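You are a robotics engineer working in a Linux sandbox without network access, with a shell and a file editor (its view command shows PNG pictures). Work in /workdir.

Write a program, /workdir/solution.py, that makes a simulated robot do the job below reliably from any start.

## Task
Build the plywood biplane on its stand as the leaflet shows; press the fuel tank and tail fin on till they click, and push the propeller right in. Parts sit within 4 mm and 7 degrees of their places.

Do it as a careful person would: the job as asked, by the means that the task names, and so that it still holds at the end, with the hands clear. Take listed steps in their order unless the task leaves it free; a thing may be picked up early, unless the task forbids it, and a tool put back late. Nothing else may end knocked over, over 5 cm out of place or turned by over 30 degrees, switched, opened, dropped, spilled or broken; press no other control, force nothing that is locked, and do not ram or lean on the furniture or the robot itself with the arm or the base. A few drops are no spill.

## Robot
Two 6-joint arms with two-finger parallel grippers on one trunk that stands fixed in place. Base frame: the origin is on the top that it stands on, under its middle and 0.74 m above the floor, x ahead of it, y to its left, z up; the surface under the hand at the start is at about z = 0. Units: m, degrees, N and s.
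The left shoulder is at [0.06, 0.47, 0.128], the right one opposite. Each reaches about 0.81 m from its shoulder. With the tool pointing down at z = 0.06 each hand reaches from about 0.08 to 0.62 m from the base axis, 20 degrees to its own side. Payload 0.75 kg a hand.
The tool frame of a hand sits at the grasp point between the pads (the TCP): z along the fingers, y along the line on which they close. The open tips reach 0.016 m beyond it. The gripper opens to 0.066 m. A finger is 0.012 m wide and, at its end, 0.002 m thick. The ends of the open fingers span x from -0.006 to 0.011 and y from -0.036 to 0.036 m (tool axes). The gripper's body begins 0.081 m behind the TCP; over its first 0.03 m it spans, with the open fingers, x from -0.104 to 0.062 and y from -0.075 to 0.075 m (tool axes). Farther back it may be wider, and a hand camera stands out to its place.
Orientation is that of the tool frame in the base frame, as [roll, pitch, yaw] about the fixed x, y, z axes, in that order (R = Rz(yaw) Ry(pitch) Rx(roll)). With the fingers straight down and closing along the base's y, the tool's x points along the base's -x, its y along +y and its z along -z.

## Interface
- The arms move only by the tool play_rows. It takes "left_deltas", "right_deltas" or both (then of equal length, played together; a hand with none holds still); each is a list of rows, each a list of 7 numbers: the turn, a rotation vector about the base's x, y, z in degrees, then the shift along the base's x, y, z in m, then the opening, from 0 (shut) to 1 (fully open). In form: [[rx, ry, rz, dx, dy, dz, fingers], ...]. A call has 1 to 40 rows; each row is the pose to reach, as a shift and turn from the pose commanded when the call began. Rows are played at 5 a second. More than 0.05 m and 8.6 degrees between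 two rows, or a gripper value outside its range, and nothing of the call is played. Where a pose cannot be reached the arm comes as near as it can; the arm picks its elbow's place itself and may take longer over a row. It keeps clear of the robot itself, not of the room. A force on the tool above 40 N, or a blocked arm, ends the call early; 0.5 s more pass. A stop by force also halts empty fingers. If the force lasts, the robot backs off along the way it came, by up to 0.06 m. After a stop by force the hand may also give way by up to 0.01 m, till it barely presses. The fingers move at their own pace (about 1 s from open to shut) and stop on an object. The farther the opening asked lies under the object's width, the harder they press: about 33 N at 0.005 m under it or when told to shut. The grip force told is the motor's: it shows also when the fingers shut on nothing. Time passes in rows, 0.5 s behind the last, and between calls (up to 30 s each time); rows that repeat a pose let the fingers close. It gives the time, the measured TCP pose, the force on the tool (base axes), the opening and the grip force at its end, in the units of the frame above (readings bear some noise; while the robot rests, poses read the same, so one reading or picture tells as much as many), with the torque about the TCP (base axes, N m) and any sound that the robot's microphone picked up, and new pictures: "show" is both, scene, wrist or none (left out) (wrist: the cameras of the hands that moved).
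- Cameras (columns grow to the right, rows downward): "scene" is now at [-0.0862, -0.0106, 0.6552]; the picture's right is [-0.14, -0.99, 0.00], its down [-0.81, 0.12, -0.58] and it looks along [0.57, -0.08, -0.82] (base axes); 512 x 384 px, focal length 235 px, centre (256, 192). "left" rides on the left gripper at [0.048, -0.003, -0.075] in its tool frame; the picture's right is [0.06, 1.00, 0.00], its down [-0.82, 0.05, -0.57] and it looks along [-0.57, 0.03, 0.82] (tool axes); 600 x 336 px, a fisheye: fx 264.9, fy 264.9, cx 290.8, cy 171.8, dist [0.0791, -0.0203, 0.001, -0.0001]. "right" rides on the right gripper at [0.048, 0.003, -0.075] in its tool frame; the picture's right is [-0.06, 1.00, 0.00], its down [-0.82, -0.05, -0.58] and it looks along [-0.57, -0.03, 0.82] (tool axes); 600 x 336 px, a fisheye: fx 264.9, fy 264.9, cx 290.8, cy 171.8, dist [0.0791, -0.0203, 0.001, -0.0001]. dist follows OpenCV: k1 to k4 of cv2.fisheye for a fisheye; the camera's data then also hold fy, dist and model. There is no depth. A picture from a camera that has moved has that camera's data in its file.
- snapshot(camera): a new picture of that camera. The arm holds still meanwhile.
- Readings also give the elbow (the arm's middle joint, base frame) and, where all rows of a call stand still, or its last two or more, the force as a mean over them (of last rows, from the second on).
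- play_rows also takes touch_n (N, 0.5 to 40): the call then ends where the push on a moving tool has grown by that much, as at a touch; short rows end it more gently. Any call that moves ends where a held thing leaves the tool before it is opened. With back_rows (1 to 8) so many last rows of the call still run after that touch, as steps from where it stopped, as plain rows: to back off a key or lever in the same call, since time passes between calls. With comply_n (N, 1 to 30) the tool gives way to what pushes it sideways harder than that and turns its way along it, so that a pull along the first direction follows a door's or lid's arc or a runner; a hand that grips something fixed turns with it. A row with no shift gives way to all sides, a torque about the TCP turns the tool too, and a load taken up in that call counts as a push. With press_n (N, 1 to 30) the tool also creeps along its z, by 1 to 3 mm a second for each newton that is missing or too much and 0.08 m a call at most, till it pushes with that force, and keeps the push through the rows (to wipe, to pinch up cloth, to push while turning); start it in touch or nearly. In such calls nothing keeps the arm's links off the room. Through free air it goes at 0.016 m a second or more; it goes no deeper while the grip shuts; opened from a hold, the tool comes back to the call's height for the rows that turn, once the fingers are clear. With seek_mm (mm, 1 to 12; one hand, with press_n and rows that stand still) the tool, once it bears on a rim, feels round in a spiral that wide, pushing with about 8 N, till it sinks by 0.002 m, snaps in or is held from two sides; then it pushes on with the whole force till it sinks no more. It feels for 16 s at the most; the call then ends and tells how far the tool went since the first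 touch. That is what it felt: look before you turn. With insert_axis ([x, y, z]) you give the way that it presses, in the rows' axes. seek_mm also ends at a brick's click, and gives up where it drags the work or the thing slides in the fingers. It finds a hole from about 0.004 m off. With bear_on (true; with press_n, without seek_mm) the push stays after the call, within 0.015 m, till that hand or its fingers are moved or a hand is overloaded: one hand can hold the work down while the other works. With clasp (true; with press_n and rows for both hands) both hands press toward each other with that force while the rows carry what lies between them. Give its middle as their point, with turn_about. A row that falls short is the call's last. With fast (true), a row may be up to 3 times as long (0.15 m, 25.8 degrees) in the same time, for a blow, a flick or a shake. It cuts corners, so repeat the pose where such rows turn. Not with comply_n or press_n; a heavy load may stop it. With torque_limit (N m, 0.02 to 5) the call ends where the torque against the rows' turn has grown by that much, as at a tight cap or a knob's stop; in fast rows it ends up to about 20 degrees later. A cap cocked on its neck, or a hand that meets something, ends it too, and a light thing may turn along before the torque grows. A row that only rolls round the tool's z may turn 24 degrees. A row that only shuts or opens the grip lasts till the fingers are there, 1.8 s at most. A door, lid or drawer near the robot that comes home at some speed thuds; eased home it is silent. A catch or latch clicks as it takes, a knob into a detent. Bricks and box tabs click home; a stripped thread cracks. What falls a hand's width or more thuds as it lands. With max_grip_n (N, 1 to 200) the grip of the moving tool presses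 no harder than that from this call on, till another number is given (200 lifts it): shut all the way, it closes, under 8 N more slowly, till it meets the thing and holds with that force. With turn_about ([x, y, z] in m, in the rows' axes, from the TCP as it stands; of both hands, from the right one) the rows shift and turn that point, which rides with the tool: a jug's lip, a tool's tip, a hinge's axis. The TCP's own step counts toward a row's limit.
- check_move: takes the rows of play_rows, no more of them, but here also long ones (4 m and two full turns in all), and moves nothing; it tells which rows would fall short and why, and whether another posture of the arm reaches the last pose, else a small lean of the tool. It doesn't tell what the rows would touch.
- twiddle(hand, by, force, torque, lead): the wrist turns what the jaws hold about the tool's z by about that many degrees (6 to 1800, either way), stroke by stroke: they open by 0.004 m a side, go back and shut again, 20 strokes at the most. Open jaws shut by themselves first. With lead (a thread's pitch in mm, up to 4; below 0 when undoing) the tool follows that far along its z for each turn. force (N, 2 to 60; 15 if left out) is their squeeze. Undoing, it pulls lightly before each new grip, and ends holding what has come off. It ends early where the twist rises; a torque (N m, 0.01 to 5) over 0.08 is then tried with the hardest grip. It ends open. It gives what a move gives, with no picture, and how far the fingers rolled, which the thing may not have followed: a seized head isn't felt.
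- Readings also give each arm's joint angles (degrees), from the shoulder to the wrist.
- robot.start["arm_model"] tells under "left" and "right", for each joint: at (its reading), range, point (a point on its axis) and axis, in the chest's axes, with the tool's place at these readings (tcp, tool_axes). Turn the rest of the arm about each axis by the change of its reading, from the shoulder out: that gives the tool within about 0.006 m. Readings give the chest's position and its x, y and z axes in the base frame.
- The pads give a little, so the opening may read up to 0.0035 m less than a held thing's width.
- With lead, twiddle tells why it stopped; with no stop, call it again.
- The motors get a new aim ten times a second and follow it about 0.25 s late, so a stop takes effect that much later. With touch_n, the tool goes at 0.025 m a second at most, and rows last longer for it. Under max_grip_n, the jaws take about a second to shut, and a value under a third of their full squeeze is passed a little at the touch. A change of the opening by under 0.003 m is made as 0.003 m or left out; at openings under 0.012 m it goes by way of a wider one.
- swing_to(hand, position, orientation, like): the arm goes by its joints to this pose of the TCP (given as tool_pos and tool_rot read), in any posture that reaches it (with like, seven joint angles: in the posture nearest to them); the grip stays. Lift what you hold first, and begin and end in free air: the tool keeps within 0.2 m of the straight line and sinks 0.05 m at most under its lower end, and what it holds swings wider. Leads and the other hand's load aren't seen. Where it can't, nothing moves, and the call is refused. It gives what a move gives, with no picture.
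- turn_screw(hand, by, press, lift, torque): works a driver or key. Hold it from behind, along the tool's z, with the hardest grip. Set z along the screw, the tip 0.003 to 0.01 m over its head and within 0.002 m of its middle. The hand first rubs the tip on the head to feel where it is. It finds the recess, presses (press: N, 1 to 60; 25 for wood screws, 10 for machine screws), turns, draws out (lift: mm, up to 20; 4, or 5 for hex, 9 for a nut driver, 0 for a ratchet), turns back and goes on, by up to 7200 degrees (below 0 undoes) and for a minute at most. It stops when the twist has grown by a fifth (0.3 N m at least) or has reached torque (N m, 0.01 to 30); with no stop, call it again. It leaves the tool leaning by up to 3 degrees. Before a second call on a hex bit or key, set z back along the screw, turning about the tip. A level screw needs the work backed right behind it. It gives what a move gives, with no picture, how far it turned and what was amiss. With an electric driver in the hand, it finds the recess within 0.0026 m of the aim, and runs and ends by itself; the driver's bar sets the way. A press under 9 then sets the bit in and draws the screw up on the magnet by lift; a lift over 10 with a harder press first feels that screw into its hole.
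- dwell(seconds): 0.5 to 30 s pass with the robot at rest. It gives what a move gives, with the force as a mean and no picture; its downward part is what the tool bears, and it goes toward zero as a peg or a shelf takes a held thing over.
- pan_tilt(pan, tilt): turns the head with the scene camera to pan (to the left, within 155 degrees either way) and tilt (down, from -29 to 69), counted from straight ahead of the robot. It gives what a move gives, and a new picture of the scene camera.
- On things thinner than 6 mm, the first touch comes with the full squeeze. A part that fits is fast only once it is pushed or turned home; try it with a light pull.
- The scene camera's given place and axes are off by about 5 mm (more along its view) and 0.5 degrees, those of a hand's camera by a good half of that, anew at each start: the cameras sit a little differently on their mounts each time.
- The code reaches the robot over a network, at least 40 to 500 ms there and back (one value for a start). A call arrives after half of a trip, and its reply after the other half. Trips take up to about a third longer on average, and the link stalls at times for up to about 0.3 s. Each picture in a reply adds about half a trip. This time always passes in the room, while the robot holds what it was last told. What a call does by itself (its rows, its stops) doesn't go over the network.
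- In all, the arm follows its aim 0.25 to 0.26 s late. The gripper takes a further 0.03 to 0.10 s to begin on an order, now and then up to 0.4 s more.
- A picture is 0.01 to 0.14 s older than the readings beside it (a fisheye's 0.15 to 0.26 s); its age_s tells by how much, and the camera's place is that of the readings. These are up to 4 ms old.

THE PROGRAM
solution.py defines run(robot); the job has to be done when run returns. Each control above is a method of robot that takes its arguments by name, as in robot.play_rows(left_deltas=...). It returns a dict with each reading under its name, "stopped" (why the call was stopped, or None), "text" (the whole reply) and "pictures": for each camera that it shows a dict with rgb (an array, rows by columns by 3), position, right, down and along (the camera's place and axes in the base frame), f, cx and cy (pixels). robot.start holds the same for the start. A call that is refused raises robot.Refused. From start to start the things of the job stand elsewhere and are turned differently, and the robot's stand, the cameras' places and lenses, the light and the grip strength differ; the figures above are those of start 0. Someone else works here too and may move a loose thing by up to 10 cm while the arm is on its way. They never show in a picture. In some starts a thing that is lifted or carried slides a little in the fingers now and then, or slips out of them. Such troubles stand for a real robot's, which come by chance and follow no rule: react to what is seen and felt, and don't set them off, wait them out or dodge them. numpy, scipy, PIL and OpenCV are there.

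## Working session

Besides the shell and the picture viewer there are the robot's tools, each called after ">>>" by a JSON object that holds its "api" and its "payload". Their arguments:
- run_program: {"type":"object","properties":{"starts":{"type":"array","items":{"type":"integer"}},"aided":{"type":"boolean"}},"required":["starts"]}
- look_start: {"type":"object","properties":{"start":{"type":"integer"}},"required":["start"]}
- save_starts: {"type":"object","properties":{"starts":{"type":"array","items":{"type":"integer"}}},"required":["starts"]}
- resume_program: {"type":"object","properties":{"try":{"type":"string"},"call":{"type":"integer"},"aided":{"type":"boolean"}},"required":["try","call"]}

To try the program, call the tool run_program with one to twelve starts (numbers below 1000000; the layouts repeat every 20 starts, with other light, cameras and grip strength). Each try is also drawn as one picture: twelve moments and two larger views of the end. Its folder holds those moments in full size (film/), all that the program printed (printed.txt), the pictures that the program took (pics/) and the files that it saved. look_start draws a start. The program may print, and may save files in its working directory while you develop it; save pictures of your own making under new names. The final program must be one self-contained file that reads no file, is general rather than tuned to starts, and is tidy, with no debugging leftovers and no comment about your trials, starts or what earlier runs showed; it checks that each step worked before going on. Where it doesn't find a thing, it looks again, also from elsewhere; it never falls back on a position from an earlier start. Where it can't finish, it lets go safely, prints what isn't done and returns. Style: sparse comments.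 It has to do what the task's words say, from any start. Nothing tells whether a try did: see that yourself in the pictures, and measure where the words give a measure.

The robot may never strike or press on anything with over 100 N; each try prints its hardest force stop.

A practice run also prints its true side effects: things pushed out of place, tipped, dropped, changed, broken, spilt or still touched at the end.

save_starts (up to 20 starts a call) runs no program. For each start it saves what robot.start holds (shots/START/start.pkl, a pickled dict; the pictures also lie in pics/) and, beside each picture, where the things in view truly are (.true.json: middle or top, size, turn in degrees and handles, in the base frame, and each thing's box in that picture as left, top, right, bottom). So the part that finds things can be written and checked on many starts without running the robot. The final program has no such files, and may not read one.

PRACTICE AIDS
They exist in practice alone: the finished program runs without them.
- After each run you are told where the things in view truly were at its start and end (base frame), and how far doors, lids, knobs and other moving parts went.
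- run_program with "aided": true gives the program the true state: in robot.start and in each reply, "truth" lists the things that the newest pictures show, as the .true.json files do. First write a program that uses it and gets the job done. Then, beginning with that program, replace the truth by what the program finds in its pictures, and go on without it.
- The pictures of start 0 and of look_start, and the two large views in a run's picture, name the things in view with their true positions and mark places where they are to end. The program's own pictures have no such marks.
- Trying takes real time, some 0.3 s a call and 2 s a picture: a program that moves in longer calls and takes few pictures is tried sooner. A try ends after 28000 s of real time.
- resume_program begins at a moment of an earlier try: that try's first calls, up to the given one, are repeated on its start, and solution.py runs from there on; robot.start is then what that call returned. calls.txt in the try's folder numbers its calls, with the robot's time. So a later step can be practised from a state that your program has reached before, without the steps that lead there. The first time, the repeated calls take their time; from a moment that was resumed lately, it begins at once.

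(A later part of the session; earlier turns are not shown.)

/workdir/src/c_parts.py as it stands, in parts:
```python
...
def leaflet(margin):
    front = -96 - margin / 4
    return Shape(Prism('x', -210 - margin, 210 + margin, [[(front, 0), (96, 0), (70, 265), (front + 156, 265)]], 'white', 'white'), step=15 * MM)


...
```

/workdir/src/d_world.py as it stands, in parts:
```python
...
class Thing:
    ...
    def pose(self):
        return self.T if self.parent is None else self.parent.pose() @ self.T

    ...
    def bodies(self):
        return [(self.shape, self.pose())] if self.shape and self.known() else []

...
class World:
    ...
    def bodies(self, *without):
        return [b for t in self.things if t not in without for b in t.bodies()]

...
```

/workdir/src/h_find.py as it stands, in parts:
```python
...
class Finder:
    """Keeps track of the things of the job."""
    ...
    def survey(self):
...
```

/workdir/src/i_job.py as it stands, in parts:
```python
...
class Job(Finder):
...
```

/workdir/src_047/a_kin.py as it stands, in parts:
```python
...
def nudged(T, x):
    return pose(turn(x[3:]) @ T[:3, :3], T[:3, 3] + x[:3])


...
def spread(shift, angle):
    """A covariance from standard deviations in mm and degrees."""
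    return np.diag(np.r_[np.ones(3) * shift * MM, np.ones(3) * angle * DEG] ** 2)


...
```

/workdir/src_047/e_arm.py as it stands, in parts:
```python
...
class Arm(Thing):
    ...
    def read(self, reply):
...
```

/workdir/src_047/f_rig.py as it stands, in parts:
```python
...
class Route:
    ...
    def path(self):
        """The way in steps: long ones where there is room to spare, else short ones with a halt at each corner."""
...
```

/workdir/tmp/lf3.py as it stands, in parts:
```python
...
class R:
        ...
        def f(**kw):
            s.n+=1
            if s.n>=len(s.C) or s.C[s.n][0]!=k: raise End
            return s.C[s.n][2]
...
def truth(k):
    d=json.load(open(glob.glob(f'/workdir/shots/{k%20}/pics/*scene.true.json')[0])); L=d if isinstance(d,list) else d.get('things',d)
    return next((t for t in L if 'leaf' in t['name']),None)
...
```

```bash
cd /workdir && cat tmp/dev_solution.py; echo ----; cat tmp/bundle.py; echo ----; cat tmp/lf3.py; echo ----; cat tmp/stub_r.py; echo ---; cat src/g_plan.py
```

```text
import sys; sys.path[:0]=['/workdir/tmp']
from devjob import *
def run(robot):
    main(begin(robot))
----
import glob,re,sys
out=''
for f in sorted(glob.glob('/workdir/src/[a-i]_*.py')):
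    s=open(f).read(); s=re.sub(r'^from [a-i]_\w+ import \*\n','',s); out+=('\n\n' if out else '')+s.rstrip('\n')+'\n'
open(sys.argv[1] if len(sys.argv)>1 else '/workdir/solution.py','w').write(out); print(len(out.split('\n')),'lines')
----
import sys; sys.path[:0]=['/workdir/src','/workdir/tmp']
import os,json,glob,time; os.chdir('/workdir/tmp')
import pickle
from i_job import *
def first(run,n):
    f=open(f'/workdir/runs/{run}/calls.pkl','rb'); return [pickle.load(f) for _ in range(n)]
class End(BaseException): pass
class R:
    class Refused(Exception): pass
    def __init__(s,run): s.C=first(run,17); s.start=s.C[0][2]; s.n=0
    def __getattr__(s,k):
        def f(**kw):
            s.n+=1
            if s.n>=len(s.C) or s.C[s.n][0]!=k: raise End
            return s.C[s.n][2]
        return f
def truth(k):
    d=json.load(open(glob.glob(f'/workdir/shots/{k%20}/pics/*scene.true.json')[0])); L=d if isinstance(d,list) else d.get('things',d)
    return next((t for t in L if 'leaf' in t['name']),None)
f0=Finder.find_furniture
def ff(s,picture):
    f0(s,picture); T=s.leaflet.T
    print(np.r_[(T[:2,3]-TR['centre'][:2])*1e3,np.arctan2(T[1,0],T[0,0])/DEG-TR['yaw']].round().astype(int) if s.leaflet.found else None,''.join(str(int(t.found)) for t in s.furniture.values()),end=' | ')
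Finder.find_furniture=ff
for run in sys.argv[1:]:
    run=os.path.basename(run); TR=truth(int(run.split('start')[1])); print(run,end=' '); r=R(run)
    try: j=Job(r); j.survey()
    except End: pass
    print()
----
import sys; sys.path[:0]=['/workdir/tmp']
from devjob import *
def step(j):
    for a in j.rig.arms: a.adrift=False
    j.fin.clicks=j.rig.clicks; j.persist(j.fit,j.fin)
def run(robot):
    job,_=resumed(robot,'047_start257',8,407,step)
    for a in job.rig.arms: a.adrift=True; a.command=a.tool
    say('resumed',job.fin.parent.name,job.rig.clicks)
    if robot is None: return
    job.find_leaflet(job.rig.look_round(0,55))
    job.persist(job.fit,job.fin)
    main(job)
---
from f_rig import *
# ---------------------------------------------------------------- grips

class Part:
    """Where a part goes on the stand, on what, and how; and where it can be gripped.

    Its mouth is the middle of the joint's leading face, of the given size; it slides on by its depth.
    A site is (axis along which the fingers close, width, middle, cost of fitting the part with that grip).
    Its spot is (point, axes along which the fingertips may be open, opening) for pressing it down.
    """

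    def __init__(self, place, on, depth, mouth, size, male, spot, sites, alike=(pose(),), axes=np.eye(3)):
        self.place, self.depth, self.size = pose(p=np.array(place) * MM), depth * MM, np.array(size) * MM
        self.mouth, self.on, self.male, self.sites, self.alike = pose(axes, np.array(mouth) * MM), on, male, sites, alike
        self.out, self.spot = axes[:, 2], spot


def wing_sites(chord):
    return ([(Y, chord, (x, 0, z), abs(x) / 20 + abs(z - 3) / 4) for x in (0, -25, 25, -55, 55) for z in (.7, 3, 5.3)]
            + [(Z, 6, (15, y * (chord / 2 - 7), 3), 12) for y in (-1, 1)])


def likes(height=None, ends=True):
    """The turns that leave a part looking the same: end for end, and upside down."""
    return [A @ B for A in (pose(), pose(rz(np.pi)))[:1 + ends] for B in [pose()] + ([pose(ry(np.pi), height * MM * Z)] if height else [])]


PARTS = {
    'undercarriage': Part((0, -26, 8), 'stand', 12, (0, 0, 0), (24, 6), True, ((0, 0, 71), (X, Y), 0),
                          [(X, 6, (0, 0, 60), 0), (Y, 20, (0, 0, 60), .5), (X, 30, (0, 0, 49), .3), (Y, 36, (0, 0, 49), .3),
                           (Y, 6, (0, 0, 20), 1), (Y, 6, (23, 0, 30), 2), (Y, 6, (-23, 0, 30), 2)], likes()),
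    'lower wing': Part((0, -26, 60), 'undercarriage', 19, (0, 0, 0), (6, 19), False, ((0, 0, 6), (X,), 18), wing_sites(42), likes(6)),
    'fuselage': Part((0, 2.9, 66), 'undercarriage', 13, (0, -28.9, 0), (6, 19), False, ((0, 9, 25.7), (X, Y), 0),
                     [(X, 18.5, (0, y, z), abs(y + 25) / 25) for y, z in ((-62, 22), (-29, 24), (-10, 22), (10, 17), (35, 20))]
                     + [(X, 6, (0, -28.9, 46), .7), (Y, 20, (0, -28.9, 60), 6), (Z, 34.7, (0, -60, 17.3), 12)]),
    'strut': Part((78, -26, 60), 'lower wing', 6, (0, 0, 0), (6, 25), True, ((0, 0, 64), (Y,), 0),
                  [(X, 6, (0, 0, 54), .5), (Y, 36, (0, 0, 52), .3), (X, 6, (0, 0, 32), 0), (Y, 36, (0, 0, 12), .3), (X, 6, (0, 0, 10), 3)], likes(64)),
    'upper wing': Part((0, -26, 118), 'fuselage', 18, (0, 0, 0), (6, 19), False, ((0, 0, 6), (X,), 22), wing_sites(48), likes(6)),
    'tank': Part((0, -26, 124), 'fuselage', 12, (0, 0, 0), (6, 19), False, ((0, 0, 12.8), (Y,), 26),
                 [(X, 20, (0, y, z), abs(y) / 9) for y in (0, -9, 9) for z in (4.3, 8.5)] + [(Y, 36, (0, 0, z), .3) for z in (4.3, 8.5)]
                 + [(Z, 12.8, (0, y, 6.4), 9) for y in (-12, 12)], likes(12.8)),
    'tailplane': Part((0, 71, 91.7), 'fuselage', 18, (0, 0, 0), (6, 15), False, ((0, 0, 6), (X,), 16),
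                      [(Y, 34, (0, 0, z), 0) for z in (.7, 5.3)] + [(Z, 6, (x, 9, 3), 3) for x in (-28, 28)], likes(6, False)),
    'fin': Part((0, 72.2, 97.7), 'fuselage', 12, (0, -1.2, 0), (6, 15), False, ((0, -1.2, 12.9), (X,), 7.5),
                [(X, 6, (0, 2, 21.5), 0), (Y, 28, (0, -1.2, 8.5), .3), (X, 16, (0, -1.2, 8.5), .3), (X, 6, (0, 7, 33), 1)]),
    'propeller': Part((0, -75, 76), 'fuselage', 22, (0, 17, 10), (5, 5), True, ((0, -8.5, 17), (X,), 54),
                      [(Y, 6, (x, -8.5, 10), abs(x) / 12 - 1.5) for x in (-19, 19, -32, 32)] + [(Z, 16, (x, -8.5, 10), 1) for x in (-22, 22)]
                      + [(Z, 15, (0, -12.5, 10), 1)], likes(20, False), rx(np.pi / 2)),
}
SNAPPING = 'tank', 'fin'


class Grip:
    """A pose of the tool in a part's frame."""

    def __init__(self, T, width, cost, margin=16 * MM, askew=0):
        self.T, self.width, self.cost, self.askew = T, width, cost, askew
        self.opening = min(width + margin, WIDEST)


def backed(T, distance):
    return T @ pose(p=-distance * Z)


def grounded(name, start, grip, height):
    """The tool's pose for a grip on a loose part; fingertips that come near its underside are set at this height over it."""
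    T = start @ grip.T
    low = min(apply(B, s.corners)[:, 2].min() for s, B in hand(T, grip.opening)[:2]) - apply(start, SHAPES[name].corners)[:, 2].min()
    return shifted(T, (height - low) * Z * (abs(low) < 3.5 * MM))


@functools.cache
def grips(name, tight=False):
    """The grips on a part. Those for tight places open less, and may be askew."""
    found, body = [], [(SHAPES[name], pose())]
    for (axis, width, middle, cost), angle, sign in itertools.product(PARTS[name].sites, range(-165, 181, 15), (1, -1)):
        approach = turn(axis * angle * DEG) @ (X if axis[2] else -Z)
        frame = pose(np.c_[np.cross(sign * axis, approach), sign * axis, approach], np.array(middle) * MM)
        if gap(hand(frame @ pose(p=-PAD), (width + 5) * MM), body, 2 * MM) >= 1.5 * MM:
            for askew in (0, -8, 8) if tight else (0,):
                grip = Grip(frame @ pose(rx(askew * DEG)) @ pose(p=-PAD), width * MM, cost, (8 if tight else 16) * MM, abs(askew))
                if gap(hand(grip.T, grip.opening)[:2] + hand(backed(grip.T, 12 * MM), grip.opening)[:2], body, 2 * MM) >= 1.5 * MM:
                    found.append(grip)
    return found


def awkwardness(q):
    a = q / DEG
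    return (max(55 - a[2], 0) / 25) ** 2 + (max(a[2] - 140, 0) / 20) ** 2 + (a[3] / 130) ** 2 + (max(35 - a[4], a[4] - 105, 0) / 18) ** 2 + (a[5] / 160) ** 4


def strain(arm, poses):
    """How awkward these poses are, one after the other; infinite if the arm can't take them."""
    qs = np.array([ik(arm.side, T) for T in poses])
    if not reachable(qs) or np.ptp(qs, axis=0).max() > 60 * DEG:
        return np.inf
    return max(awkwardness(q) for q in qs)


def tilted(part, corner, amount):
    """The part's pose, in its own frame, with one corner of the joint leading."""
    angles = np.where(part.size < 10 * MM, 10, 6) * corner * amount * DEG * (.7 if part is PARTS['upper wing'] else 1)
    pivot = part.mouth @ pose(p=np.r_[corner * part.size / 2, 0])
    return pivot @ pose(turn([-angles[1], angles[0], 0])) @ inv(pivot)


CORNERS = np.array([(1, 1), (-1, -1), (1, -1), (-1, 1)])


class Planner:
    """Chooses arms and grips that take a part from where it is to its place."""

    def __init__(self, rig, thing, goal, obstacles=None):
        self.rig, self.thing, self.start, self.goal, self.part = rig, thing, thing.pose(), goal, PARTS[thing.name]
        self.obstacles = obstacles or rig.world.bodies(thing, *rig.arms)
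        self.slack = 2.5 * MM * (thing.parent in rig.arms and not obstacles)
        if thing.parent is None:
            # A loose part that seems sunk into what it lies on is taken to lie on top.
            above = min(apply(self.start, thing.shape.corners), key=lambda corner: corner[2]) + 4 * MM * Z
            self.start = shifted(self.start, max(4 * MM - cast(self.obstacles, above, -Z[None])[0][0], 0) * Z)

    def cramp(self, arm, poses, width, least):
        room = .008
        for T in poses:
            room = self.rig.room(arm, ik(arm.side, T), self.obstacles, room, width)
            if room < least - self.slack:
                return np.inf
        return (1 - room / .008) ** 2 * 2

    def picking(self, arm, grip):
        T = self.start @ grip.T
        cost = np.inf if T[2, 2] > .05 else strain(arm, [T, backed(T, .05), shifted(T, .04 * Z)]) * .6 + (1 + T[2, 2]) * 1.5
        if cost == np.inf:
            return cost
        if self.thing.parent in (None, *self.rig.arms):
            T = grounded(self.thing.name, self.start, grip, 2 * MM)
        return cost + self.cramp(arm, [T, backed(T, .02), backed(T, .05)], grip.opening, 1.2 * MM)

    def blinded(self, arm, grip, poses):
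        """The cost of something coming close to the camera, or between it and the part."""
        eyes = np.array([apply(T, arm.camera.T[:3, 3]) for T in poses])
        cost = 7 * (1 - min(shape.nearest(apply(inv(B), eyes), .04) for shape, B in self.obstacles) / .04)
        for eye, T in zip(eyes, poses) if cost else ():
            rays = apply(T @ inv(grip.T), self.thing.shape.skin[::7]) - eye
            cost += 8 * (cast(self.obstacles, eye - 4 * MM * Z, rays / norm(rays, axis=1)[:, None])[0] < .05).mean()
        return cost

    def surroundings(self):
        points = np.vstack([apply(B, shape.skin) for shape, B in self.obstacles])
        points = points[norm(points - apply(self.goal @ self.part.mouth, self.part.depth * Z), axis=1) < .035]
        return points[::len(points) // 40 + 1]

    def hidden(self, arm, T, width):
        """The share of what lies round the joint that is behind the fingers or outside the picture."""
        view = T @ arm.camera.T
        far = norm(self.surroundings - view[:3, 3], axis=1)
        rays = (self.surroundings - view[:3, 3]) / far[:, None]
        outside = (abs(rays @ view[:3, :2]) > [.82, .55]).any(1)
        return (outside | (cast(hand(T, width)[:2], view[:3, 3], rays, False)[0] < far)).sum() / max(len(far), 1)

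    def corners(self, arm, grip, goal):
        entry = goal @ pose(p=self.part.out * self.part.depth)
        found = []
        for corner in CORNERS:
            T = entry @ tilted(self.part, corner, 1) @ grip.T
            # Feeling upward for the hole in the nose would lift the model out of its joints.
            cost = strain(arm, [T, goal @ grip.T, shifted(T, goal[:3, :3] @ self.part.out * .02)]) + 3 * (self.part.mouth[2, :2] @ corner > .5)
            if cost < np.inf:
                found.append((cost + self.cramp(arm, [T], grip.width, 2 * MM) + self.blinded(arm, grip, [T, goal @ grip.T]), corner))
        return sorted((f for f in found if f[0] < np.inf), key=lambda f: f[0])

    def seating(self, arm, grip, alike):
        """The cost of fitting the part with this grip, turned as one of its likes."""
        T = self.goal @ alike @ grip.T
        if T[2, 2] > .05 or strain(arm, [T, backed(T, .04)]) == np.inf:
            return np.inf
        hovering = shifted(T, self.goal[:3, :3] @ self.part.out * (self.part.depth + 4 * MM))
        cost = grip.cost + (1 + T[2, 2]) * 3 + 10 * max(self.hidden(arm, hovering, grip.width) - .3, 0)
        cost += self.cramp(arm, [T], grip.width + 5 * MM, .5 * MM)
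        cost += cost < np.inf and self.cramp(arm, [backed(T, .015), backed(T, .04)], grip.width + 10 * MM, 2 * MM)
        corners = self.corners(arm, Grip(alike @ grip.T, grip.width, 0), self.goal) if cost < np.inf else []
        return cost + corners[0][0] + .2 * (4 - len(corners)) if corners else np.inf

    def best_seating(self, arm, grip):
        # A part is kept the way up that it came; the tank clicks no other way.
        flip = np.inf if self.thing.name in SNAPPING else 20 * self.thing.sided
        return min(((self.seating(arm, grip, alike) + (flip if alike[2, 2] < 0 else 0), alike) for alike in self.part.alike), key=lambda s: s[0])

    @staticmethod
    def apart(first, second):
        """Whether two hands can hold the part together, and come and go."""
        a, b = first.T, second.T
        if a[:3, 2] @ b[:3, 2] > .5:
            return False
        holding = hand(a, first.width), hand(b, second.width)
        moving = [hand(g.T, g.width + .012) + hand(backed(g.T, .02), g.width + .012) for g in (first, second)]
        return all(gap(x, y, .006) >= .005 for x, y in ((moving[0], holding[1]), (moving[1], holding[0])))

    def meeting(self, giver, first, second):
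        """A pose of the part at which one hand can pass it to the other."""
        taker, rng = self.rig.other(giver), self.rig.rng
        across = unit(first.T[:3, 2] - second.T[:3, 2]) * (1 if giver.side == 'right' else -1)
        base = turn(unit(np.cross(across, Y)) * np.arccos(np.clip(across @ Y, -1, 1)))
        middle, options = (first.T[:3, 3] + second.T[:3, 3]) / 2, []
        for _ in range(500):
            R = turn(rng.normal(size=3) * .35) @ ry(rng.uniform(-np.pi, np.pi)) @ base
            spot = rng.uniform([.12, -.25, .07], [.42, .25, .26])
            H = pose(R, spot - R @ middle)
            cost = strain(giver, [H @ first.T, backed(H @ first.T, .04)])
            cost += cost < np.inf and strain(taker, [H @ second.T, backed(H @ second.T, .05)])
            if cost < np.inf:
                options.append((cost * .5 + spot[2] * 6 + 1.5 * np.exp(-(norm(spot[:2] - self.goal[:2, 3]) / .13) ** 2), H))
        for cost, H in sorted(options, key=lambda o: o[0])[:60]:
            qs = [ik(giver.side, H @ first.T), ik(taker.side, H @ second.T)]
            if all(self.rig.room(arm, ik(arm.side, T), self.obstacles, .021, WIDEST, load, q) > .02 for arm, T, load, q in (
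                    (giver, H @ first.T, (self.thing.shape, inv(first.T)), None), (giver, backed(H @ first.T, .05), None, qs[1]),
                    (taker, H @ second.T, None, None), (taker, backed(H @ second.T, .05), None, qs[0]))):
                return cost, H
        return np.inf, None

    def picks(self, tight, avoid=(), among=None):
        """The ways to pick the part up as (cost, arm, grip), the best first."""
        self.rig.boldness = 6 * MM * tight
        found = [(self.picking(arm, grip) + grip.askew / 8 + avoid.count((arm, grip)), arm, grip)
                 for arm in self.rig.arms for grip in among or grips(self.thing.name, tight)]
        return sorted((f for f in found if f[0] < np.inf), key=lambda f: f[0])

    def pinches(self):
        """Some rough grips, wherever the fingers can span the part, as (arm, grip)."""
        skin, centre, found = apply(self.start, self.thing.shape.skin), self.thing.centre(), []
        for point, yaw in itertools.product([centre, *(.2 * centre + .8 * skin[::len(skin) // 24])], np.arange(0, 360, 15) * DEG):
            local = (skin - point) @ rz(yaw)
            halves = [local[abs(local[:, 0] - x) < 4 * MM] for x in (-4 * MM, 4 * MM)]
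            if all(map(len, halves)):
                lows, highs = np.array([h.min(0) for h in halves]), np.array([h.max(0) for h in halves])
                span, skew = highs[:, 1].max() - lows[:, 1].min(), np.ptp(lows[:, 1]) + np.ptp(highs[:, 1])
                middle = point + rz(yaw) @ [0, lows[:, 1].min() + span / 2, lows[:, 2].min() + 7 * MM]
                for arm, lean in itertools.product(self.rig.arms, range(-60, 61, 20)) if span < .057 else ():
                    T = pose(rz(yaw) @ DOWN @ ry(lean * DEG), middle) @ pose(p=-PAD)
                    cost = norm(middle - centre) / .01 + span / .02 + skew / .002 + abs(lean) / 30 + strain(arm, [T])
                    found.append((cost, arm, Grip(inv(self.start) @ T, span, 20, 9 * MM, 12)))
        return list(itertools.islice(((arm, grip) for _, arm, grip in sorted(found, key=lambda f: f[0]) if self.picking(arm, grip) < np.inf
                                      and gap(hand(grip.T, grip.opening), [(self.thing.shape, pose())], MM) >= MM), 12))

    def ends(self):
        found = [(self.best_seating(arm, grip)[0], arm, grip) for arm in self.rig.arms for grip in grips(self.thing.name)]
        return [f for f in found if f[0] < np.inf]

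    def plan(self, starts):
        """The least cost from one of the starts on, and a list of (arm, grip, where that grip is taken)."""
        plans = [(cost + self.best_seating(arm, grip)[0], [(arm, grip, None)]) for cost, arm, grip in starts]
        best = min(plans, key=lambda p: p[0], default=(np.inf, None))
        if best[0] > 7 and starts:
            pairs = sorted(((a[0] + b[0] + 3, a, b) for a in starts for b in self.ends if a[1] is not b[1]), key=lambda p: p[0])
            tried = 0
            for cost, (_, giver, first), (_, taker, second) in pairs[:1500]:
                if cost + 1.5 > best[0] or tried > 25:
                    break
                if self.apart(first, second):
                    tried += 1
                    extra, H = self.meeting(giver, first, second)
                    if cost + extra < best[0]:
                        best = cost + extra, [(giver, first, None), (taker, second, H)]
        return best if best[0] < np.inf else (np.inf, None)
```

```bash
cd /workdir && sed -n 1,340p src/i_job.py
```

```text
from h_find import *
# ---------------------------------------------------------------- the job

LOOSENESS = spread(np.array([.2, .2, .3]), np.array([.5, 1.1, .6]))


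class Fitting:
    """Joins a held part to its bearer: one corner of the joint goes in first and feels for the walls.

    A stage is the corner's place (x, y and height in mm from the joint's entry), the tilt and the push (N).
    """

    def __init__(self, job, arm, thing, corner):
        self.job, self.rig, self.arm, self.thing, self.part, self.corner = job, job.rig, arm, thing, PARTS[thing.name], corner
        self.axes, self.tip = self.part.mouth[:3, :3], apply(self.part.mouth, np.r_[corner * self.part.size / 2, 0])
        self.inward, self.depth = corner * (1 if self.part.male else -1), self.part.depth / MM
        self.stage, self.entered, self.fixed, self.grasp = np.r_[self.place(), 0, 0, 0, 0], False, None, thing.T
        # The stand slides under a firm push from the front, and the lower wing dips under a strut.
        self.firmness, self.give = (.35, 20 * DEG) if thing is job.propeller else (1, 10 * DEG)
        self.lean, self.dip = (1.25 if corner[0] * thing.place[0, 3] > 0 else .8, 1.5) if thing in job.struts else (1, 0)

    def tool(self, stage):
        goal = self.job.goal(self.thing, self.entered) if self.fixed is None else self.fixed
        shift = self.axes @ (stage[:3] * MM + self.part.depth * Z)
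        return goal @ pose(p=shift) @ tilted(self.part, self.corner, stage[3] * self.lean) @ inv(self.thing.T)

    def place(self):
        return ((apply(inv(self.job.goal(self.thing)) @ self.thing.pose(), self.tip) - self.tip) @ self.axes - self.part.depth * Z) / MM

    def go(self, place, tilt, push=(0, 0, 0), rows=8, tail=4):
        stage = np.r_[place, tilt, push]
        stages = np.linspace(self.stage, stage, rows + 1)[1:]
        pushes = self.firmness * stages[:, 4:] @ (self.job.goal(self.thing)[:3, :3] @ self.axes).T
        self.rig.follow(self.arm, [self.tool(s) for s in stages], apply(self.thing.T, self.tip), pushes, tail)
        self.stage = stage

    def push(self, force, rows=8, tail=4):
        self.go([0, 0, -self.depth], 0, -force * Z, rows, tail)

    def look(self, touched=True):
        bearer = self.job.bearer(self.thing)
        self.job.watch(self.arm, self.thing, touched, bearer)
        if not bearer.seen and self.job.backing(self.job.stand) < .5:
            raise Trouble('the %s is not where it should be' % bearer.name)
        if norm(between(self.grasp, self.thing.T)[3:]) > self.give:
            raise Trouble('the %s has turned in the fingers' % self.thing.name)
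        return self.place()

    def astray(self):
        """Whether the propeller's shaft is beside the hole, where it would prise the nose up."""
        return self.thing is self.job.propeller and abs(self.place()[:2]).max() > 3.5

    def hover(self):
        rig, arm, aside = self.rig, self.arm, -2.6 * self.inward
        self.stage = np.r_[aside, 14, 1, 0, 0, 0]
        if norm(self.place()) > 40:
            rig.travel(arm, self.tool(self.stage + [0, 0, 20, 0, 0, 0, 0]))
            self.look(False)
        rig.glide(arm, self.tool(self.stage), tail=4)
        self.look(False)
        self.stage[2] = 4
        for _ in range(3):
            rig.settle(arm, self.tool(self.stage), MM, apply(self.thing.T, self.tip), 1)
            if abs(self.look(False)[:2] - aside).max() < 1.3:
                break

    def enter(self):
        self.hover()
        if self.dip:
            self.fixed = self.job.goal(self.thing)
        self.go(np.r_[self.stage[:2], -.5 - self.dip], 1, -2 * Z)
        beyond, (likely, sure) = np.full(2, .6), (2, 2) if self.thing is self.job.propeller else (2.3, 3.4)
        for rows in (12, 6, 6, 6):
            self.go(np.r_[beyond * self.inward, -1 - self.dip], 1, np.r_[.2 * self.inward, -2], rows)
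            place = self.look()
            short = -place[:2] * self.inward
            if -place[2] > (likely if short.max() < .7 else sure) or short.min() < -2:
                break
            beyond += np.clip(short + .8, 0, 2)
        self.stage[:3], self.fixed = place, None
        return -place[2] > (0 if abs(place[:2]).max() < 1.15 else likely - .1) and not self.astray()

    def slide(self):
        x, y, z = self.stage[:3]
        self.go([x / 2, y / 2, z - .5], 0, np.r_[.1 * self.inward, -2], rows=10)
        height = self.look()[2] + self.depth
        self.entered = True
        if self.thing is self.job.upper_wing and height < self.depth - 1:
            # Lifted clear, the struts stand upright again.
            self.go([0, 0, 10 - self.depth], 0, rows=5, tail=8)
            self.look()
            self.go([0, 0, 5 - self.depth], 0, -Z, rows=6, tail=6)
            return self.look()[2] + self.depth < 9
        for force in (2.5,) if self.dip else (2.5, 4, 6):
            if height < (3.3 if self.thing.name in SNAPPING else 1) or height > self.depth - 1 or self.astray():
                break
            self.stage[2] = height - self.depth
            self.push(force, 6 + int(height), 6)
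            height = self.look()[2] + self.depth
        return height < min(4, self.depth / 2)

    def withdraw(self):
        """Draws the part out; if its bearer comes along, puts both back."""
        self.go([0, 0, 10], 0, rows=10 - int(self.place()[2]) // 2)
        if self.look()[2] > .7:
            return True
        self.entered = True
        self.push(2.5, 20, 6)
        return False

    def finish(self):
        job, thing = self.job, self.thing
        if thing.name in SNAPPING and self.place()[2] + self.depth < 5:
            for force in (11, 17):
                if not job.clicked(thing):
                    self.push(force)
            self.push(1)
        if thing is job.propeller:
            self.push(2.5)
        else:
            self.rig.glide(self.arm, self.arm.pose(), tail=6)
        job.leave(thing)
        job.release(self.arm)
        job.watch(self.arm, thing, True, job.bearer(thing))


class Job(Finder):
    def __init__(self, robot):
        super().__init__(Rig(robot))
        self.done, self.tried, self.attempt = [], [], 0
        _, self.lower_wing, self.fuselage, *self.struts, self.upper_wing, self.tank, _, self.fin, self.propeller = self.parts
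        self.stand.place = pose()
        for thing in self.parts:
            thing.place, thing.clicks, thing.stuck = PARTS[thing.name].place.copy(), np.inf, False
        self.struts[1].place[0, 3] *= -1

    def bearer(self, thing):
        return next(t for t in [self.stand] + self.parts if t.name == PARTS[thing.name].on)

    def goal(self, thing, upright=False):
        """Where a part belongs: on its bearer as that stands, or as it would stand if nothing tilted it."""
        bearer = self.lower_wing if upright and thing is self.upper_wing else self.bearer(thing)
        T = bearer.pose()
        if upright and bearer is not self.stand:
            mouth = PARTS[bearer.name].mouth
            G = self.goal(bearer, True) @ mouth
            T = G @ pose(rz(rotvec((inv(G) @ T @ mouth)[:3, :3])[2])) @ inv(mouth)
        return T @ inv(bearer.place) @ thing.place

    def planner(self, thing):
        return Planner(self.rig, thing, self.goal(thing))

    def foresee(self, thing, shift=0 * Z):
        """A planner for the time when the parts before this one are in their places."""
        k, S = self.parts.index(thing), shifted(self.stand.pose(), shift)
        obstacles = self.world.bodies(*self.parts[:k + 1], *self.rig.arms) + [(p.shape, S @ p.place) for p in self.parts[:k]]
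        return Planner(self.rig, thing, S @ thing.place, obstacles)

    def misfit(self, thing):
        """How far a part's joint is aside, short of home and turned; the propeller's spin is told apart."""
        mouth = PARTS[thing.name].mouth
        d = between(pose(), inv(self.goal(thing) @ mouth) @ thing.pose() @ mouth)
        return norm(d[:2]), d[2], norm(d[3:5] if thing is self.propeller else d[3:]), abs(d[5])

    def joined(self, thing):
        aside, short, turned, _ = self.misfit(thing)
        return aside < 4 * MM and -4 * MM < short < PARTS[thing.name].depth - MM and turned < 12 * DEG

    def home(self, thing, tolerance, angle=5 * DEG):
        return thing.seen and self.joined(thing) and self.misfit(thing)[1] < tolerance and self.misfit(thing)[2] < angle

    @staticmethod
    def leans(thing, angle):
        return thing.pose()[2, 2] < np.cos(angle)

    def clicked(self, thing):
        return thing.name in SNAPPING and self.rig.clicks > thing.clicks

    def shaken(self):
        self.stand.loosen(spread(np.array([1, 1, .01]), np.array([.02, .02, .5])))
        for thing in self.done:
            thing.relax(inv(thing.parent.place) @ thing.place, LOOSENESS, .7)

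    def watch(self, arm, thing, touched=False, *others):
        """Looks at a part in the hand, or about to be, and at the model."""
        if touched:
            self.shaken()
        if thing is arm.held:
            if arm.empty():
                raise Trouble('the %s has slipped out' % thing.name)
            thing.loosen(spread(.3, .6) if touched else spread(.1, .2), arm.pose() @ pose(p=PAD))
        self.rig.look(arm, thing, self.stand, *others)
        if not thing.seen:
            raise Trouble('the %s is not where it should be' % thing.name)

    # ------------------------------------------------------------ handling

    @staticmethod
    def hold(arm):
        """The grip that a hand truly has."""
        return Grip(inv(arm.held.T), arm.grip.width, arm.grip.cost)

    def reach(self, arm, thing, grip, where):
        """Puts the open fingers round a part; where() gives its pose as each look corrects it."""
        rig = self.rig
        self.tried.append((arm, grip))
        if thing.parent not in rig.arms:
            rig.park(rig.other(arm))
        rig.fingers(arm, grip.opening)
        rig.travel(arm, backed(where() @ grip.T, .05))
        self.watch(arm, thing)
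        rig.glide(arm, backed(where() @ grip.T, .024), tail=4)
        self.watch(arm, thing)
        rig.settle(arm, where() @ grip.T if thing.parent else grounded(thing.name, where(), grip, 0), 1.2 * MM, tries=2)

    def take(self, arm, thing, grip):
        self.reach(arm, thing, grip, thing.pose)
        self.rig.fingers(arm, 0)
        if abs(arm.width + 1.5 * MM - grip.width) > (3.5 + grip.askew / 4) * MM:
            thing.found = thing.parent is not None or self.attempt % 2 == 0
            raise Trouble('the fingers did not close on the %s' % thing.name)
        thing.attach(arm)
        thing.loosen(*thing.doubt())
        thing.loosen(spread(1.5, 2 + X * grip.askew * .6), arm.pose() @ pose(p=PAD))
        arm.held, arm.grip, thing.stuck = thing, grip, False
        self.world.constrain(about(-apply(thing.pose() @ grip.T, PAD))[:3].T.dot(arm.pose()[:3, 1])[None] @ (thing.jacobian() - arm.jacobian()),
                             -apply(thing.T @ grip.T, PAD)[1:2], np.eye(1) * (.4 * MM) ** 2)

    def choose(self, thing, to_fit=True):
        """The arm and grip to pick a part up with. One that lies in a corner, or is missed again and again, is dragged out first."""
        if thing.parent is None and self.attempt % 4 == 3:
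            self.drag(thing)
        for tight in (False, False, True):
            planner = self.planner(thing)
            picks = planner.picks(tight, self.tried)
            if picks:
                plan = to_fit and planner.plan(picks)[1]
                return plan[0][:2] if plan else picks[0][1:]
            if not tight and thing.parent is None:
                self.drag(thing)
        pinches = planner.pinches()
        if not pinches:
            raise Trouble('no way to pick the %s up' % thing.name)
        return pinches[self.attempt % len(pinches)]

    def drag(self, thing):
        """Pinches a loose part anyhow and slides it to where there is more room round it, if there is such a place."""
        rig, T, centre, planner = self.rig, thing.pose(), thing.centre(), self.planner(thing)
        others = planner.obstacles + FIXTURES

        def room(way, limit, bodies=others + GUARDS):
            return gap([(thing.shape, shifted(T, way))], bodies, limit)

        def cramp(way):
            return .15 * norm(way) - min(3 * room(way, .04), room(way + .06 * Z, .1), room(way + .12 * Z, .1))

        ways = [0 * Z] + [rz(angle * DEG) @ X * length for angle in range(0, 360, 20) for length in (.02, .05, .08)]
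        pinches = planner.pinches()
        for way in itertools.takewhile(np.any, sorted(ways, key=cramp)):
            if min(room(w, .004, others) for w in np.linspace(0, way, 10)) < room(0 * Z, .004, others) - .5 * MM:
                continue
            for arm, grip in pinches:
                path = [shifted(T @ grip.T, w + 2 * MM * Z) for w in np.linspace(0, way, 6)]
                if strain(arm, path) < np.inf and planner.cramp(arm, path, grip.opening, MM) < np.inf:
                    self.reach(arm, thing, grip, thing.pose)
                    rig.fingers(arm, 0)
                    thing.found = False
                    rig.glide(arm, shifted(arm.pose(), way + 2 * MM * Z))
                    self.release(arm)
                    return self.search_at(thing, centre + way, []) or self.search(thing)

    def pick(self, thing, to_fit=True):
        arm, grip = self.choose(thing, to_fit)
        self.take(arm, thing, grip)
        self.retreat(arm)
        self.watch(arm, thing)

    def release(self, arm):
        arm.held = None
        self.rig.fingers(arm, arm.width + 13 * MM)
        self.rig.glide(arm, backed(arm.pose(), .04))

    def way_up(self, arm):
        """Straight up, unless something overhangs what the hand holds."""
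        others, load = self.world.bodies(arm, arm.held), (arm.held.shape, arm.held.T)

        def room(way, distances=(.005, .01, .02, .03, .04)):
            return min(self.rig.room(arm, ik(arm.side, shifted(arm.pose(), d * way)), others, .002, load=load) for d in distances)

        slanted = [unit(rz(angle * DEG) @ X + rise * Z) for rise in (1, .3) for angle in range(0, 360, 45)]
        return Z if room(Z, (.018, .03, .04)) > -MM else max([Z] + slanted, key=room)

    def retreat(self, arm):
        """Draws a hand, with what it holds, back from what is near."""
        rig, thing = self.rig, arm.held
        if thing:
            aside, short, *_ = self.misfit(thing)
            way = self.goal(thing)[:3, :3] @ PARTS[thing.name].out if aside < .015 and abs(short) < .03 else self.way_up(arm)
            return rig.glide(arm, shifted(arm.pose(), .04 * way))
        if arm.opening == 0 and arm.width > 2 * MM:
            rig.fingers(arm, arm.width + 13 * MM)
        if rig.room(arm, arm.q + arm.bias, self.world.bodies(arm), .02) < .015:
            rig.glide(arm, backed(arm.pose(), .04))

    def leave(self, thing):
        """Notes that a part is left on its joint, down which it may slide."""
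        short, part = self.misfit(thing)[1], PARTS[thing.name]
        thing.attach(self.bearer(thing))
        thing.T = shifted(thing.T, -max(short, 0) / 2 * part.out * part.out[2] - min(short, 0) * part.out)
        thing.loosen(spread(.4 + Z * (1 + abs(short) / MM / 2), 1.5 + Z * 5 * (thing is self.propeller)), thing.pose() @ part.mouth)

    def put_down(self, arm):
        """Lays a held part on a free spot of the table, turned so that it can be fitted from there."""
        rig, thing, options = self.rig, arm.held, []
        others, R, planner = self.world.bodies(arm, thing), thing.pose()[:3, :3], self.foresee(thing)
        shunned = np.array([apply(self.stand.pose(), self.upper_wing.place[:3, 3]), *SHOULDER.values()])[:, :2]

        def effort(T):
            crowding = 40 * np.maximum([.18, .24, .24] - norm(shunned - apply(T, thing.shape.mid)[:2], axis=1), 0).sum()
            return strain(arm, [T @ inv(thing.T)]) + 2 * (T @ inv(thing.T))[2, 2] + crowding + 2 * norm(between(thing.pose(), T)[:3])

        def free(T, margin):
            return (effort(T) < np.inf and gap([(thing.shape, T)], others + FIXTURES, margin) >= margin
                    and rig.room(arm, ik(arm.side, T @ inv(thing.T)), others, .002, arm.width + .013) > 0)

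        def prospect(T):
            planner.start = T
            return min(planner.plan(planner.picks(False))[0], 20)

        for margin in (.04, .015):
            for up, yaw in itertools.product([*rests(thing.name), R[2]], range(0, 360, 30)) if not options else ():
                level = rz(yaw * DEG) @ upright(R @ up) @ R
                heights = thing.shape.corners @ level[2]
                risk = 100 * np.ptp(heights) + 20 * (np.ptp(heights) > .04 or all(up @ rest < .99 for rest in rests(thing.name)))
                spots = [pose(level, (x, y, 2 * MM - heights.min())) for x in np.arange(.12, .46, .055) for y in np.arange(-.33, .34, .055)]
                options += [(effort(T) + risk, T) for T in itertools.islice((T for T in sorted(spots, key=effort) if free(T, margin)), 1)]
        if not options:
            raise Trouble('no place to lay the %s down' % thing.name)
        T = min(sorted(options, key=lambda o: o[0])[:10], key=lambda o: o[0] + prospect(o[1]))[1] @ inv(thing.T)
        rig.travel(arm, shifted(T, .03 * Z))
```

```bash
cd /workdir && sed -n 340,680p src/i_job.py
```

```text
        rig.travel(arm, shifted(T, .03 * Z))
        rig.glide(arm, T, tail=6)
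        thing.attach(None)
        thing.loosen(spread(3, 5))
        self.release(arm)

    def move_aside(self, thing):
        if thing.parent not in self.rig.arms:
            self.locate(thing)
            self.pick(thing, False)
        self.put_down(thing.parent)
        self.locate(thing)

    def make_room(self, margin):
        """Moves loose parts aside that the growing model would put out of reach if it came nearer by the margin."""
        for thing in self.parts[len(self.done) + 1:]:
            way = (thing.centre() - self.stand.centre()) * [1, 1, 0]
            if thing.found and thing.parent is None and norm(way) < .25 and not self.foresee(thing, margin * unit(way)).picks(False):
                self.venture(self.move_aside, thing)

    def fetch(self, thing):
        """Gets a part into the hand that can fit it."""
        rig = self.rig
        for _ in range(5):
            if thing.parent not in rig.arms:
                self.pick(thing)
            giver = thing.parent
            plan = self.planner(thing).plan([(0, giver, self.hold(giver))])[1]
            if not plan:
                self.move_aside(thing)
            elif len(plan) == 1:
                return giver
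            else:
                arm, grip, meeting = plan[1]
                rig.travel(giver, meeting @ inv(thing.T))
                self.watch(giver, thing)
                self.take(arm, thing, grip)
                rig.glide(giver, giver.pose(), tail=6)
                self.release(giver)
                rig.park(giver)
                self.watch(arm, thing)
        raise Trouble('no grip to fit the %s with' % thing.name)

    # ------------------------------------------------------------ building

    def seat(self, arm, thing):
        thing.attach(arm, inv(self.planner(thing).best_seating(arm, self.hold(arm))[1]))
        for k in range(5):
            corners = self.planner(thing).corners(arm, self.hold(arm), self.goal(thing))
            if not corners:
                break
            fitting = Fitting(self, arm, thing, corners[k % len(corners)][1])
            if fitting.enter() and fitting.slide() or not fitting.withdraw():
                return fitting.finish()
        raise Trouble('the %s does not go on' % thing.name)

    def poking(self, point, axes, width):
        """An arm, and a pose in which its fingertips, open along one of the axes, can press down on a point."""
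        options, obstacles = [], self.world.bodies(self.propeller, *self.rig.arms)
        for arm, axis, sign, lean in itertools.product(self.rig.arms, axes, (1, -1), range(-45, 46, 15)):
            approach = turn(axis * lean * DEG) @ -Z
            R = np.c_[np.cross(axis * sign, approach), axis * sign, approach]
            tip = np.array([4 - 4.9 * np.sign(round(R[2, 0], 2)), 0, 16]) * MM
            T = pose(R, point - R @ tip)
            options.append((strain(arm, [T, shifted(T, .03 * Z)]) + abs(lean) / 15, arm, T, tip))
        for cost, arm, T, tip in sorted(options, key=lambda o: o[0]):
            if cost < np.inf and all(self.rig.room(arm, ik(arm.side, shifted(T, up * Z)), obstacles, .004, width) > .002 for up in (.004, .03)):
                return arm, T, tip
        return None, None, None

    def approach(self, arm, thing, target, tip, width):
        """Brings the fingertips to rest just above their target on a part."""
        rig = self.rig
        rig.park(rig.other(arm))
        rig.travel(arm, target(.03))
        self.watch(arm, thing, True)
        rig.fingers(arm, width)
        rig.glide(arm, target(.008), tail=4)
        rig.look(arm, thing)
        rig.settle(arm, target(.003), MM, tip, 2)

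    def press(self, thing, forces):
        """Presses a part down with the fingertips, harder each time, till it clicks."""
        rig, (point, axes, width) = self.rig, PARTS[thing.name].spot
        point, wide = np.array(point) * MM, width and max(width, 16) * MM
        arm, T, tip = self.poking(apply(thing.pose(), point), [self.stand.pose()[:3, :3] @ axis for axis in axes], wide)

        def target(height=0.):
            return shifted(T, apply(thing.pose(), point) - apply(T, tip) + height * Z)

        if not arm:
            raise Trouble('no way to press on the %s' % thing.name)
        self.approach(arm, thing, target, tip, wide)
        rig.fingers(arm, width * MM)
        for before, force in zip([0, *forces], forces):
            rig.follow(arm, [target()] * 8, tip, np.outer(np.linspace(before, force, 8), -Z), 4)
            if self.clicked(thing):
                break
        rig.follow(arm, [target()] * 8, tip, np.outer(np.linspace(force, 0, 8), -Z), 0)
        rig.fingers(arm, wide)
        rig.glide(arm, target(.03))
        self.shaken()
        self.leave(thing)
        self.inspect(thing, self.bearer(thing))

    def bed_down(self, thing):
        if not self.home(thing, 1.5 * MM) or self.leans(thing, 5 * DEG):
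            self.inspect(thing, self.bearer(thing))
        if thing.seen and self.joined(thing) and not self.home(thing, 1.5 * MM):
            self.press(thing, (6,))
        return self.home(thing, 2.3 * MM)

    def snap_on(self, thing):
        for forces in ((12, 19, 26), (22, 27)):
            if not self.clicked(thing) and thing.seen and self.joined(thing):
                self.press(thing, forces)
        if thing is self.tank and not self.clicked(thing) and self.home(thing, 2 * MM):
            # Right down without a click, it is upside down.
            thing.attach(thing.parent, PARTS['tank'].alike[1])
        return self.clicked(thing)

    def secure(self, thing):
        """Presses a part on again if one has been heard to come undone."""
        if self.rig.clicks < len(SNAPPING):
            thing.clicks = self.rig.clicks
            self.inspect(thing, self.fuselage)
            self.press(thing, (12, 19, 26))

    def face(self, propeller):
        """Looks at the nose from the front; any touch may have spun the blades."""
        visited = []
        propeller.loosen(spread(0, 8 * Z), propeller.pose() @ PARTS['propeller'].mouth)
        while not visited or len(visited) < 3 and not propeller.seen:
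            self.inspect(propeller, self.fuselage, visited=visited, side=-self.stand.pose()[:3, 1])

    def level_blades(self, propeller):
        """Lowers a fingertip on each blade till they stay level."""
        for _ in range(4):
            self.face(propeller)
            if not propeller.seen or self.misfit(propeller)[3] < 4 * DEG:
                break
            self.press(propeller, (.3,))

    def push_in(self, thing):
        """Grips the propeller again where it sits till it is right in."""
        for tries_left in (2, 1, 0):
            self.face(thing)
            if not (tries_left and thing.seen and self.joined(thing)) or self.home(thing, 1.2 * MM):
                return self.home(thing, 2.3 * MM, 7 * DEG)
            arm, grip = self.choose(thing)
            self.take(arm, thing, grip)
            self.watch(arm, thing, True, self.fuselage)
            fitting = Fitting(self, arm, thing, CORNERS[0])
            self.rig.glide(arm, fitting.tool(fitting.stage), speed=.008)
            fitting.push(2.5)
            fitting.look()
            fitting.finish()

    def fit(self, thing):
        if thing.parent in self.rig.arms:
            self.regain(thing)
        if not self.clicked(thing):
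            if thing.parent not in self.rig.arms:
                self.locate(thing)
            if thing.parent is not self.bearer(thing) or thing.stuck or not self.joined(thing):
                self.seat(self.fetch(thing), thing)
        if not (self.snap_on if thing.name in SNAPPING else self.push_in if thing is self.propeller else self.bed_down)(thing):
            thing.stuck = True
            raise Trouble('the %s is not home' % thing.name)
        thing.relax(inv(thing.parent.place) @ thing.place, LOOSENESS, .5)
        self.done.append(thing)

    def level(self, fuselage):
        """Presses the fuselage down if a strut has tipped the wing under it."""
        if abs((inv(self.stand.pose()) @ self.lower_wing.pose())[2, 0]) > np.sin(2.5 * DEG):
            self.press(fuselage, (6,))

    def offset(self, thing):
        """How far the middle of a part is from its place, in the stand's axes."""
        return apply(inv(self.stand.pose()) @ thing.pose(), thing.shape.mid) - apply(thing.place, thing.shape.mid)

    def centre(self, thing, among):
        """Nearly shuts the fingers, in one of these grips, round the place where a part belongs."""
        for _, arm, grip in self.planner(thing).picks(False, self.tried, among)[:1]:
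            self.reach(arm, thing, grip, lambda: self.stand.pose() @ thing.place)
            self.rig.fingers(arm, grip.width + 1.2 * MM)
            self.release(arm)

    def reseat(self):
        """Lifts the model by its tank till the struts stand free, and lowers it squarely."""
        rig, tank = self.rig, self.tank
        arm, grip = self.choose(tank, False)
        self.reach(arm, tank, grip, tank.pose)
        rig.fingers(arm, 0)
        T = self.stand.pose() @ tank.place @ inv(tank.pose()) @ arm.pose()
        rig.glide(arm, shifted(T, 8.5 * MM * Z), speed=.005, tail=10)
        rig.follow(arm, [shifted(T, h * MM * Z) for h in np.linspace(8, 0, 20)], pushes=np.outer(np.geomspace(.3, 3, 20), -Z))
        rig.glide(arm, arm.pose(), tail=6)
        self.release(arm)
        for thing in self.done:
            thing.relax(inv(thing.parent.place) @ thing.place, 2 * LOOSENESS, .3)

    def true_up(self, fuselage):
        """Sets the model square on its stand where the play of the joints has added up."""
        for tries_left in (5, 4, 3, 2, 1, 0):
            self.shaken()
            fuselage.loosen(spread(.5, 1))
            visited = []
            for _ in range(2):
                self.inspect(self.stand, fuselage, self.upper_wing, distance=.26, visited=visited)
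            if tries_left and max(norm(self.offset(self.tank)), *(abs(self.offset(t)[2]) for t in self.done)) > 2 * MM:
                self.reseat()
            elif tries_left and abs(self.offset(self.fin)[0]) > 2.2 * MM:
                self.centre(self.fin, [grip for grip in grips('fin') if grip.width < 7 * MM])
            elif tries_left and max(abs(self.offset(strut)[1]) for strut in self.struts) > 2.2 * MM:
                middle = [grip for grip in grips('upper wing') if norm(apply(grip.T, PAD)) < MM]
                self.centre(self.upper_wing, [Grip(shifted(grip.T, x * X), grip.width, 0) for grip in middle for x in (-.092, .092)])
            else:
                break

    def audit(self, thing):
        """Strikes a fitted part off the list if no look finds it in its place."""
        visited = []
        while not (self.home(thing, 3 * MM, 7 * DEG) and thing.fit.support > .6):
            if len(visited) == 3:
                return self.done.remove(thing)
            self.inspect(thing, self.bearer(thing), visited=visited)

    def build(self):
        for _ in range(2 * len(self.parts)):
            thing = next((t for t in self.parts if t not in self.done), None)
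            if thing is None:
                break
            if thing in self.struts and self.upper_wing in self.done:
                self.done.remove(self.upper_wing)
                self.persist(self.move_aside, self.upper_wing)
            if thing in (self.lower_wing, self.upper_wing):
                self.make_room(.015 * (thing is self.lower_wing))
            thing.clicks = self.rig.clicks
            self.persist(self.fit, thing)
            if thing in self.struts:
                self.venture(self.level, self.fuselage)
            if thing is self.fin and self.leans(thing, 2.5 * DEG):
                self.venture(self.true_up, self.fuselage)
            if thing in (*self.struts, self.upper_wing):
                for strut in [t for t in self.struts if t in self.done]:
                    self.persist(self.audit, strut)
        if len(self.done) == len(self.parts):
            self.venture(self.true_up, self.fuselage)
            for thing in self.fin, self.tank:
                self.venture(self.secure, thing)
            self.venture(self.level_blades, self.propeller)
        for thing in self.done[::-1]:
            self.persist(self.audit, thing)

    # ------------------------------------------------------------ mishaps

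    def persist(self, action, thing, attempts=10):
        self.tried = []
        for self.attempt in range(attempts):
            try:
                if self.attempt:
                    self.recover(thing)
                return action(thing)
            except (Trouble, self.rig.robot.Refused, ValueError, cv2.error) as trouble:
                print(trouble)
        raise Trouble('giving up on the %s' % thing.name)

    def venture(self, action, thing):
        """Tries a step that the job may do without."""
        try:
            self.persist(action, thing, 4)
        except Trouble:
            self.persist(self.let_go, thing)

    def recover(self, thing):
        """Finds out what the hands still hold, and gets them clear."""
        rig = self.rig
        rig.call('dwell', seconds=1)
        for name in HOLDERS:
            self.furniture[name].loosen(*self.furniture[name].doubt())
        holders = [arm for arm in rig.arms if arm.held and not arm.empty() and not self.clicked(thing)]
        for arm in rig.arms:
            arm.held = thing if arm in holders and (arm is thing.parent or thing.parent not in holders) else None
            if arm.held and arm is not thing.parent:
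                thing.attach(arm)
        if thing.parent in rig.arms and not holders:
            if self.joined(thing) or self.clicked(thing):
                self.leave(thing)
            else:
                thing.attach(None)
                thing.found = False
        for arm in sorted(rig.arms, key=lambda arm: arm.held is not None):
            if arm.held is None or rig.room(arm, arm.q + arm.bias, self.world.bodies(arm, thing), .03, load=(thing.shape, thing.T)) < .03:
                self.retreat(arm)
        if holders:
            self.look_over()

    def regain(self, thing):
        """Sees how a part lies in the hand; if that isn't plain, or after several mishaps, lays it down."""
        arm = thing.parent
        thing.loosen(*thing.doubt())
        self.rig.look(arm, thing)
        if self.attempt % 3 == 0 or not thing.seen or thing.fit.support < .75:
            self.put_down(arm)

    def let_go(self, thing):
        if not self.attempt:
            self.recover(thing)
        if thing.parent in self.rig.arms:
            self.put_down(thing.parent)

    def wind_up(self):
        """Lays down what is still held and takes the hands away."""
        for thing in self.parts:
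            if thing.parent in self.rig.arms:
                with contextlib.suppress(Trouble):
                    self.persist(self.let_go, thing, 3)
        with contextlib.suppress(Trouble):
            self.persist(lambda _: self.clear_view(), self.propeller, 3)


def run(robot):
    job = Job(robot)
    try:
        job.persist(lambda _: job.survey(), job.parts[0], 3)
        job.build()
    except Trouble as trouble:
        print(trouble)
    job.wind_up()
    missing = [thing.name for thing in job.parts if thing not in job.done or norm(job.offset(thing)) > 4 * MM]
    missing += ['a click'] * (job.rig.clicks < len(SNAPPING))
    print('Not done: ' + ', '.join(missing) if missing else 'The biplane is built.')
```

```bash
cd /workdir/tmp && export OMP_NUM_THREADS=1 && cat > lf4.py <<'E'
import sys; sys.path[:0]=['/workdir/src','/workdir/tmp']
import os,json,glob,time; os.chdir('/workdir/tmp')
import pickle
from i_job import *
src=open('lf3.py').read().split("f0=Finder")[0].split("from i_job import *")[1]
exec(src)
def fl(s,picture):
    doubt, others = spread(np.array([20, 35, .1]), np.array([.02, .02, 5])), s.world.bodies(s.leaflet) + FEET
    shape, guesses = leaflet(0), [pose(rz(-np.pi / 2), (x, y, 0)) for x in (.5, .55, .6, .65) for y in (-.2, -.1, 0, .1, .2)]
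    fits = [(Fit(picture, [(shape, T)], others, T[:3, 3], doubt), T) for T in guesses]
    fit, T = max(fits, key=lambda f: (f[0].support - .3) * f[0].count)
    T=nudged(T, fit.motion)
    print(np.r_[(T[:2,3]-TR['centre'][:2])*1e3].round().astype(int),'%.2f %d %d'%(fit.support,fit.count,(fit.support-.3)*fit.count),end=' | ')
    if fit.support > .57 and fit.count > 75:
        s.leaflet.T, s.leaflet.found = T, True
Finder.find_leaflet=fl
for run in sys.argv[1:]:
    run=os.path.basename(run); TR=truth(int(run.split('start')[1])); print(run,end=' '); r=R(run)
    try: j=Job(r); j.survey()
    except End: pass
    print()
E
timeout 500 python3 lf4.py /workdir/runs/049_* 
```

```text
049_start280 [-2 11] 0.71 108 43 | [-2 -1] 0.71 149 61 | 
049_start282 [8 5] 0.72 92 38 | [ 3 -5] 0.84 158 85 | 
049_start285 [2 7] 0.86 55 30 | [-2 -7] 0.91 120 72 | 
049_start286 [2 5] 0.94 54 34 | [-2  0] 0.96 94 61 | 
049_start289 [-5 -1] 0.89 61 35 | [-1 -4] 0.96 91 60 | 
049_start291 [-3 -8] 0.88 51 29 | [-6  2] 0.85 155 84 | 
049_start292 [ -11 -112] 0.61 108 32 | [-2  6] 0.80 130 65 | 
049_start294 [ 0 -7] 0.70 50 20 | [ 0 -1] 0.92 98 60 | 
049_start297 [-9  0] 0.47 137 22 | [-5  3] 0.74 154 67 | 
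049_start298 [5 2] 0.88 81 46 | [ 3 -4] 0.91 104 63 | 
049_start299 [  5 -15] 0.87 49 27 | [-3  3] 0.92 94 58 | 
049_start303 [-12   1] 0.75 124 56 | [ 0 -1] 0.84 131 70 | 
```

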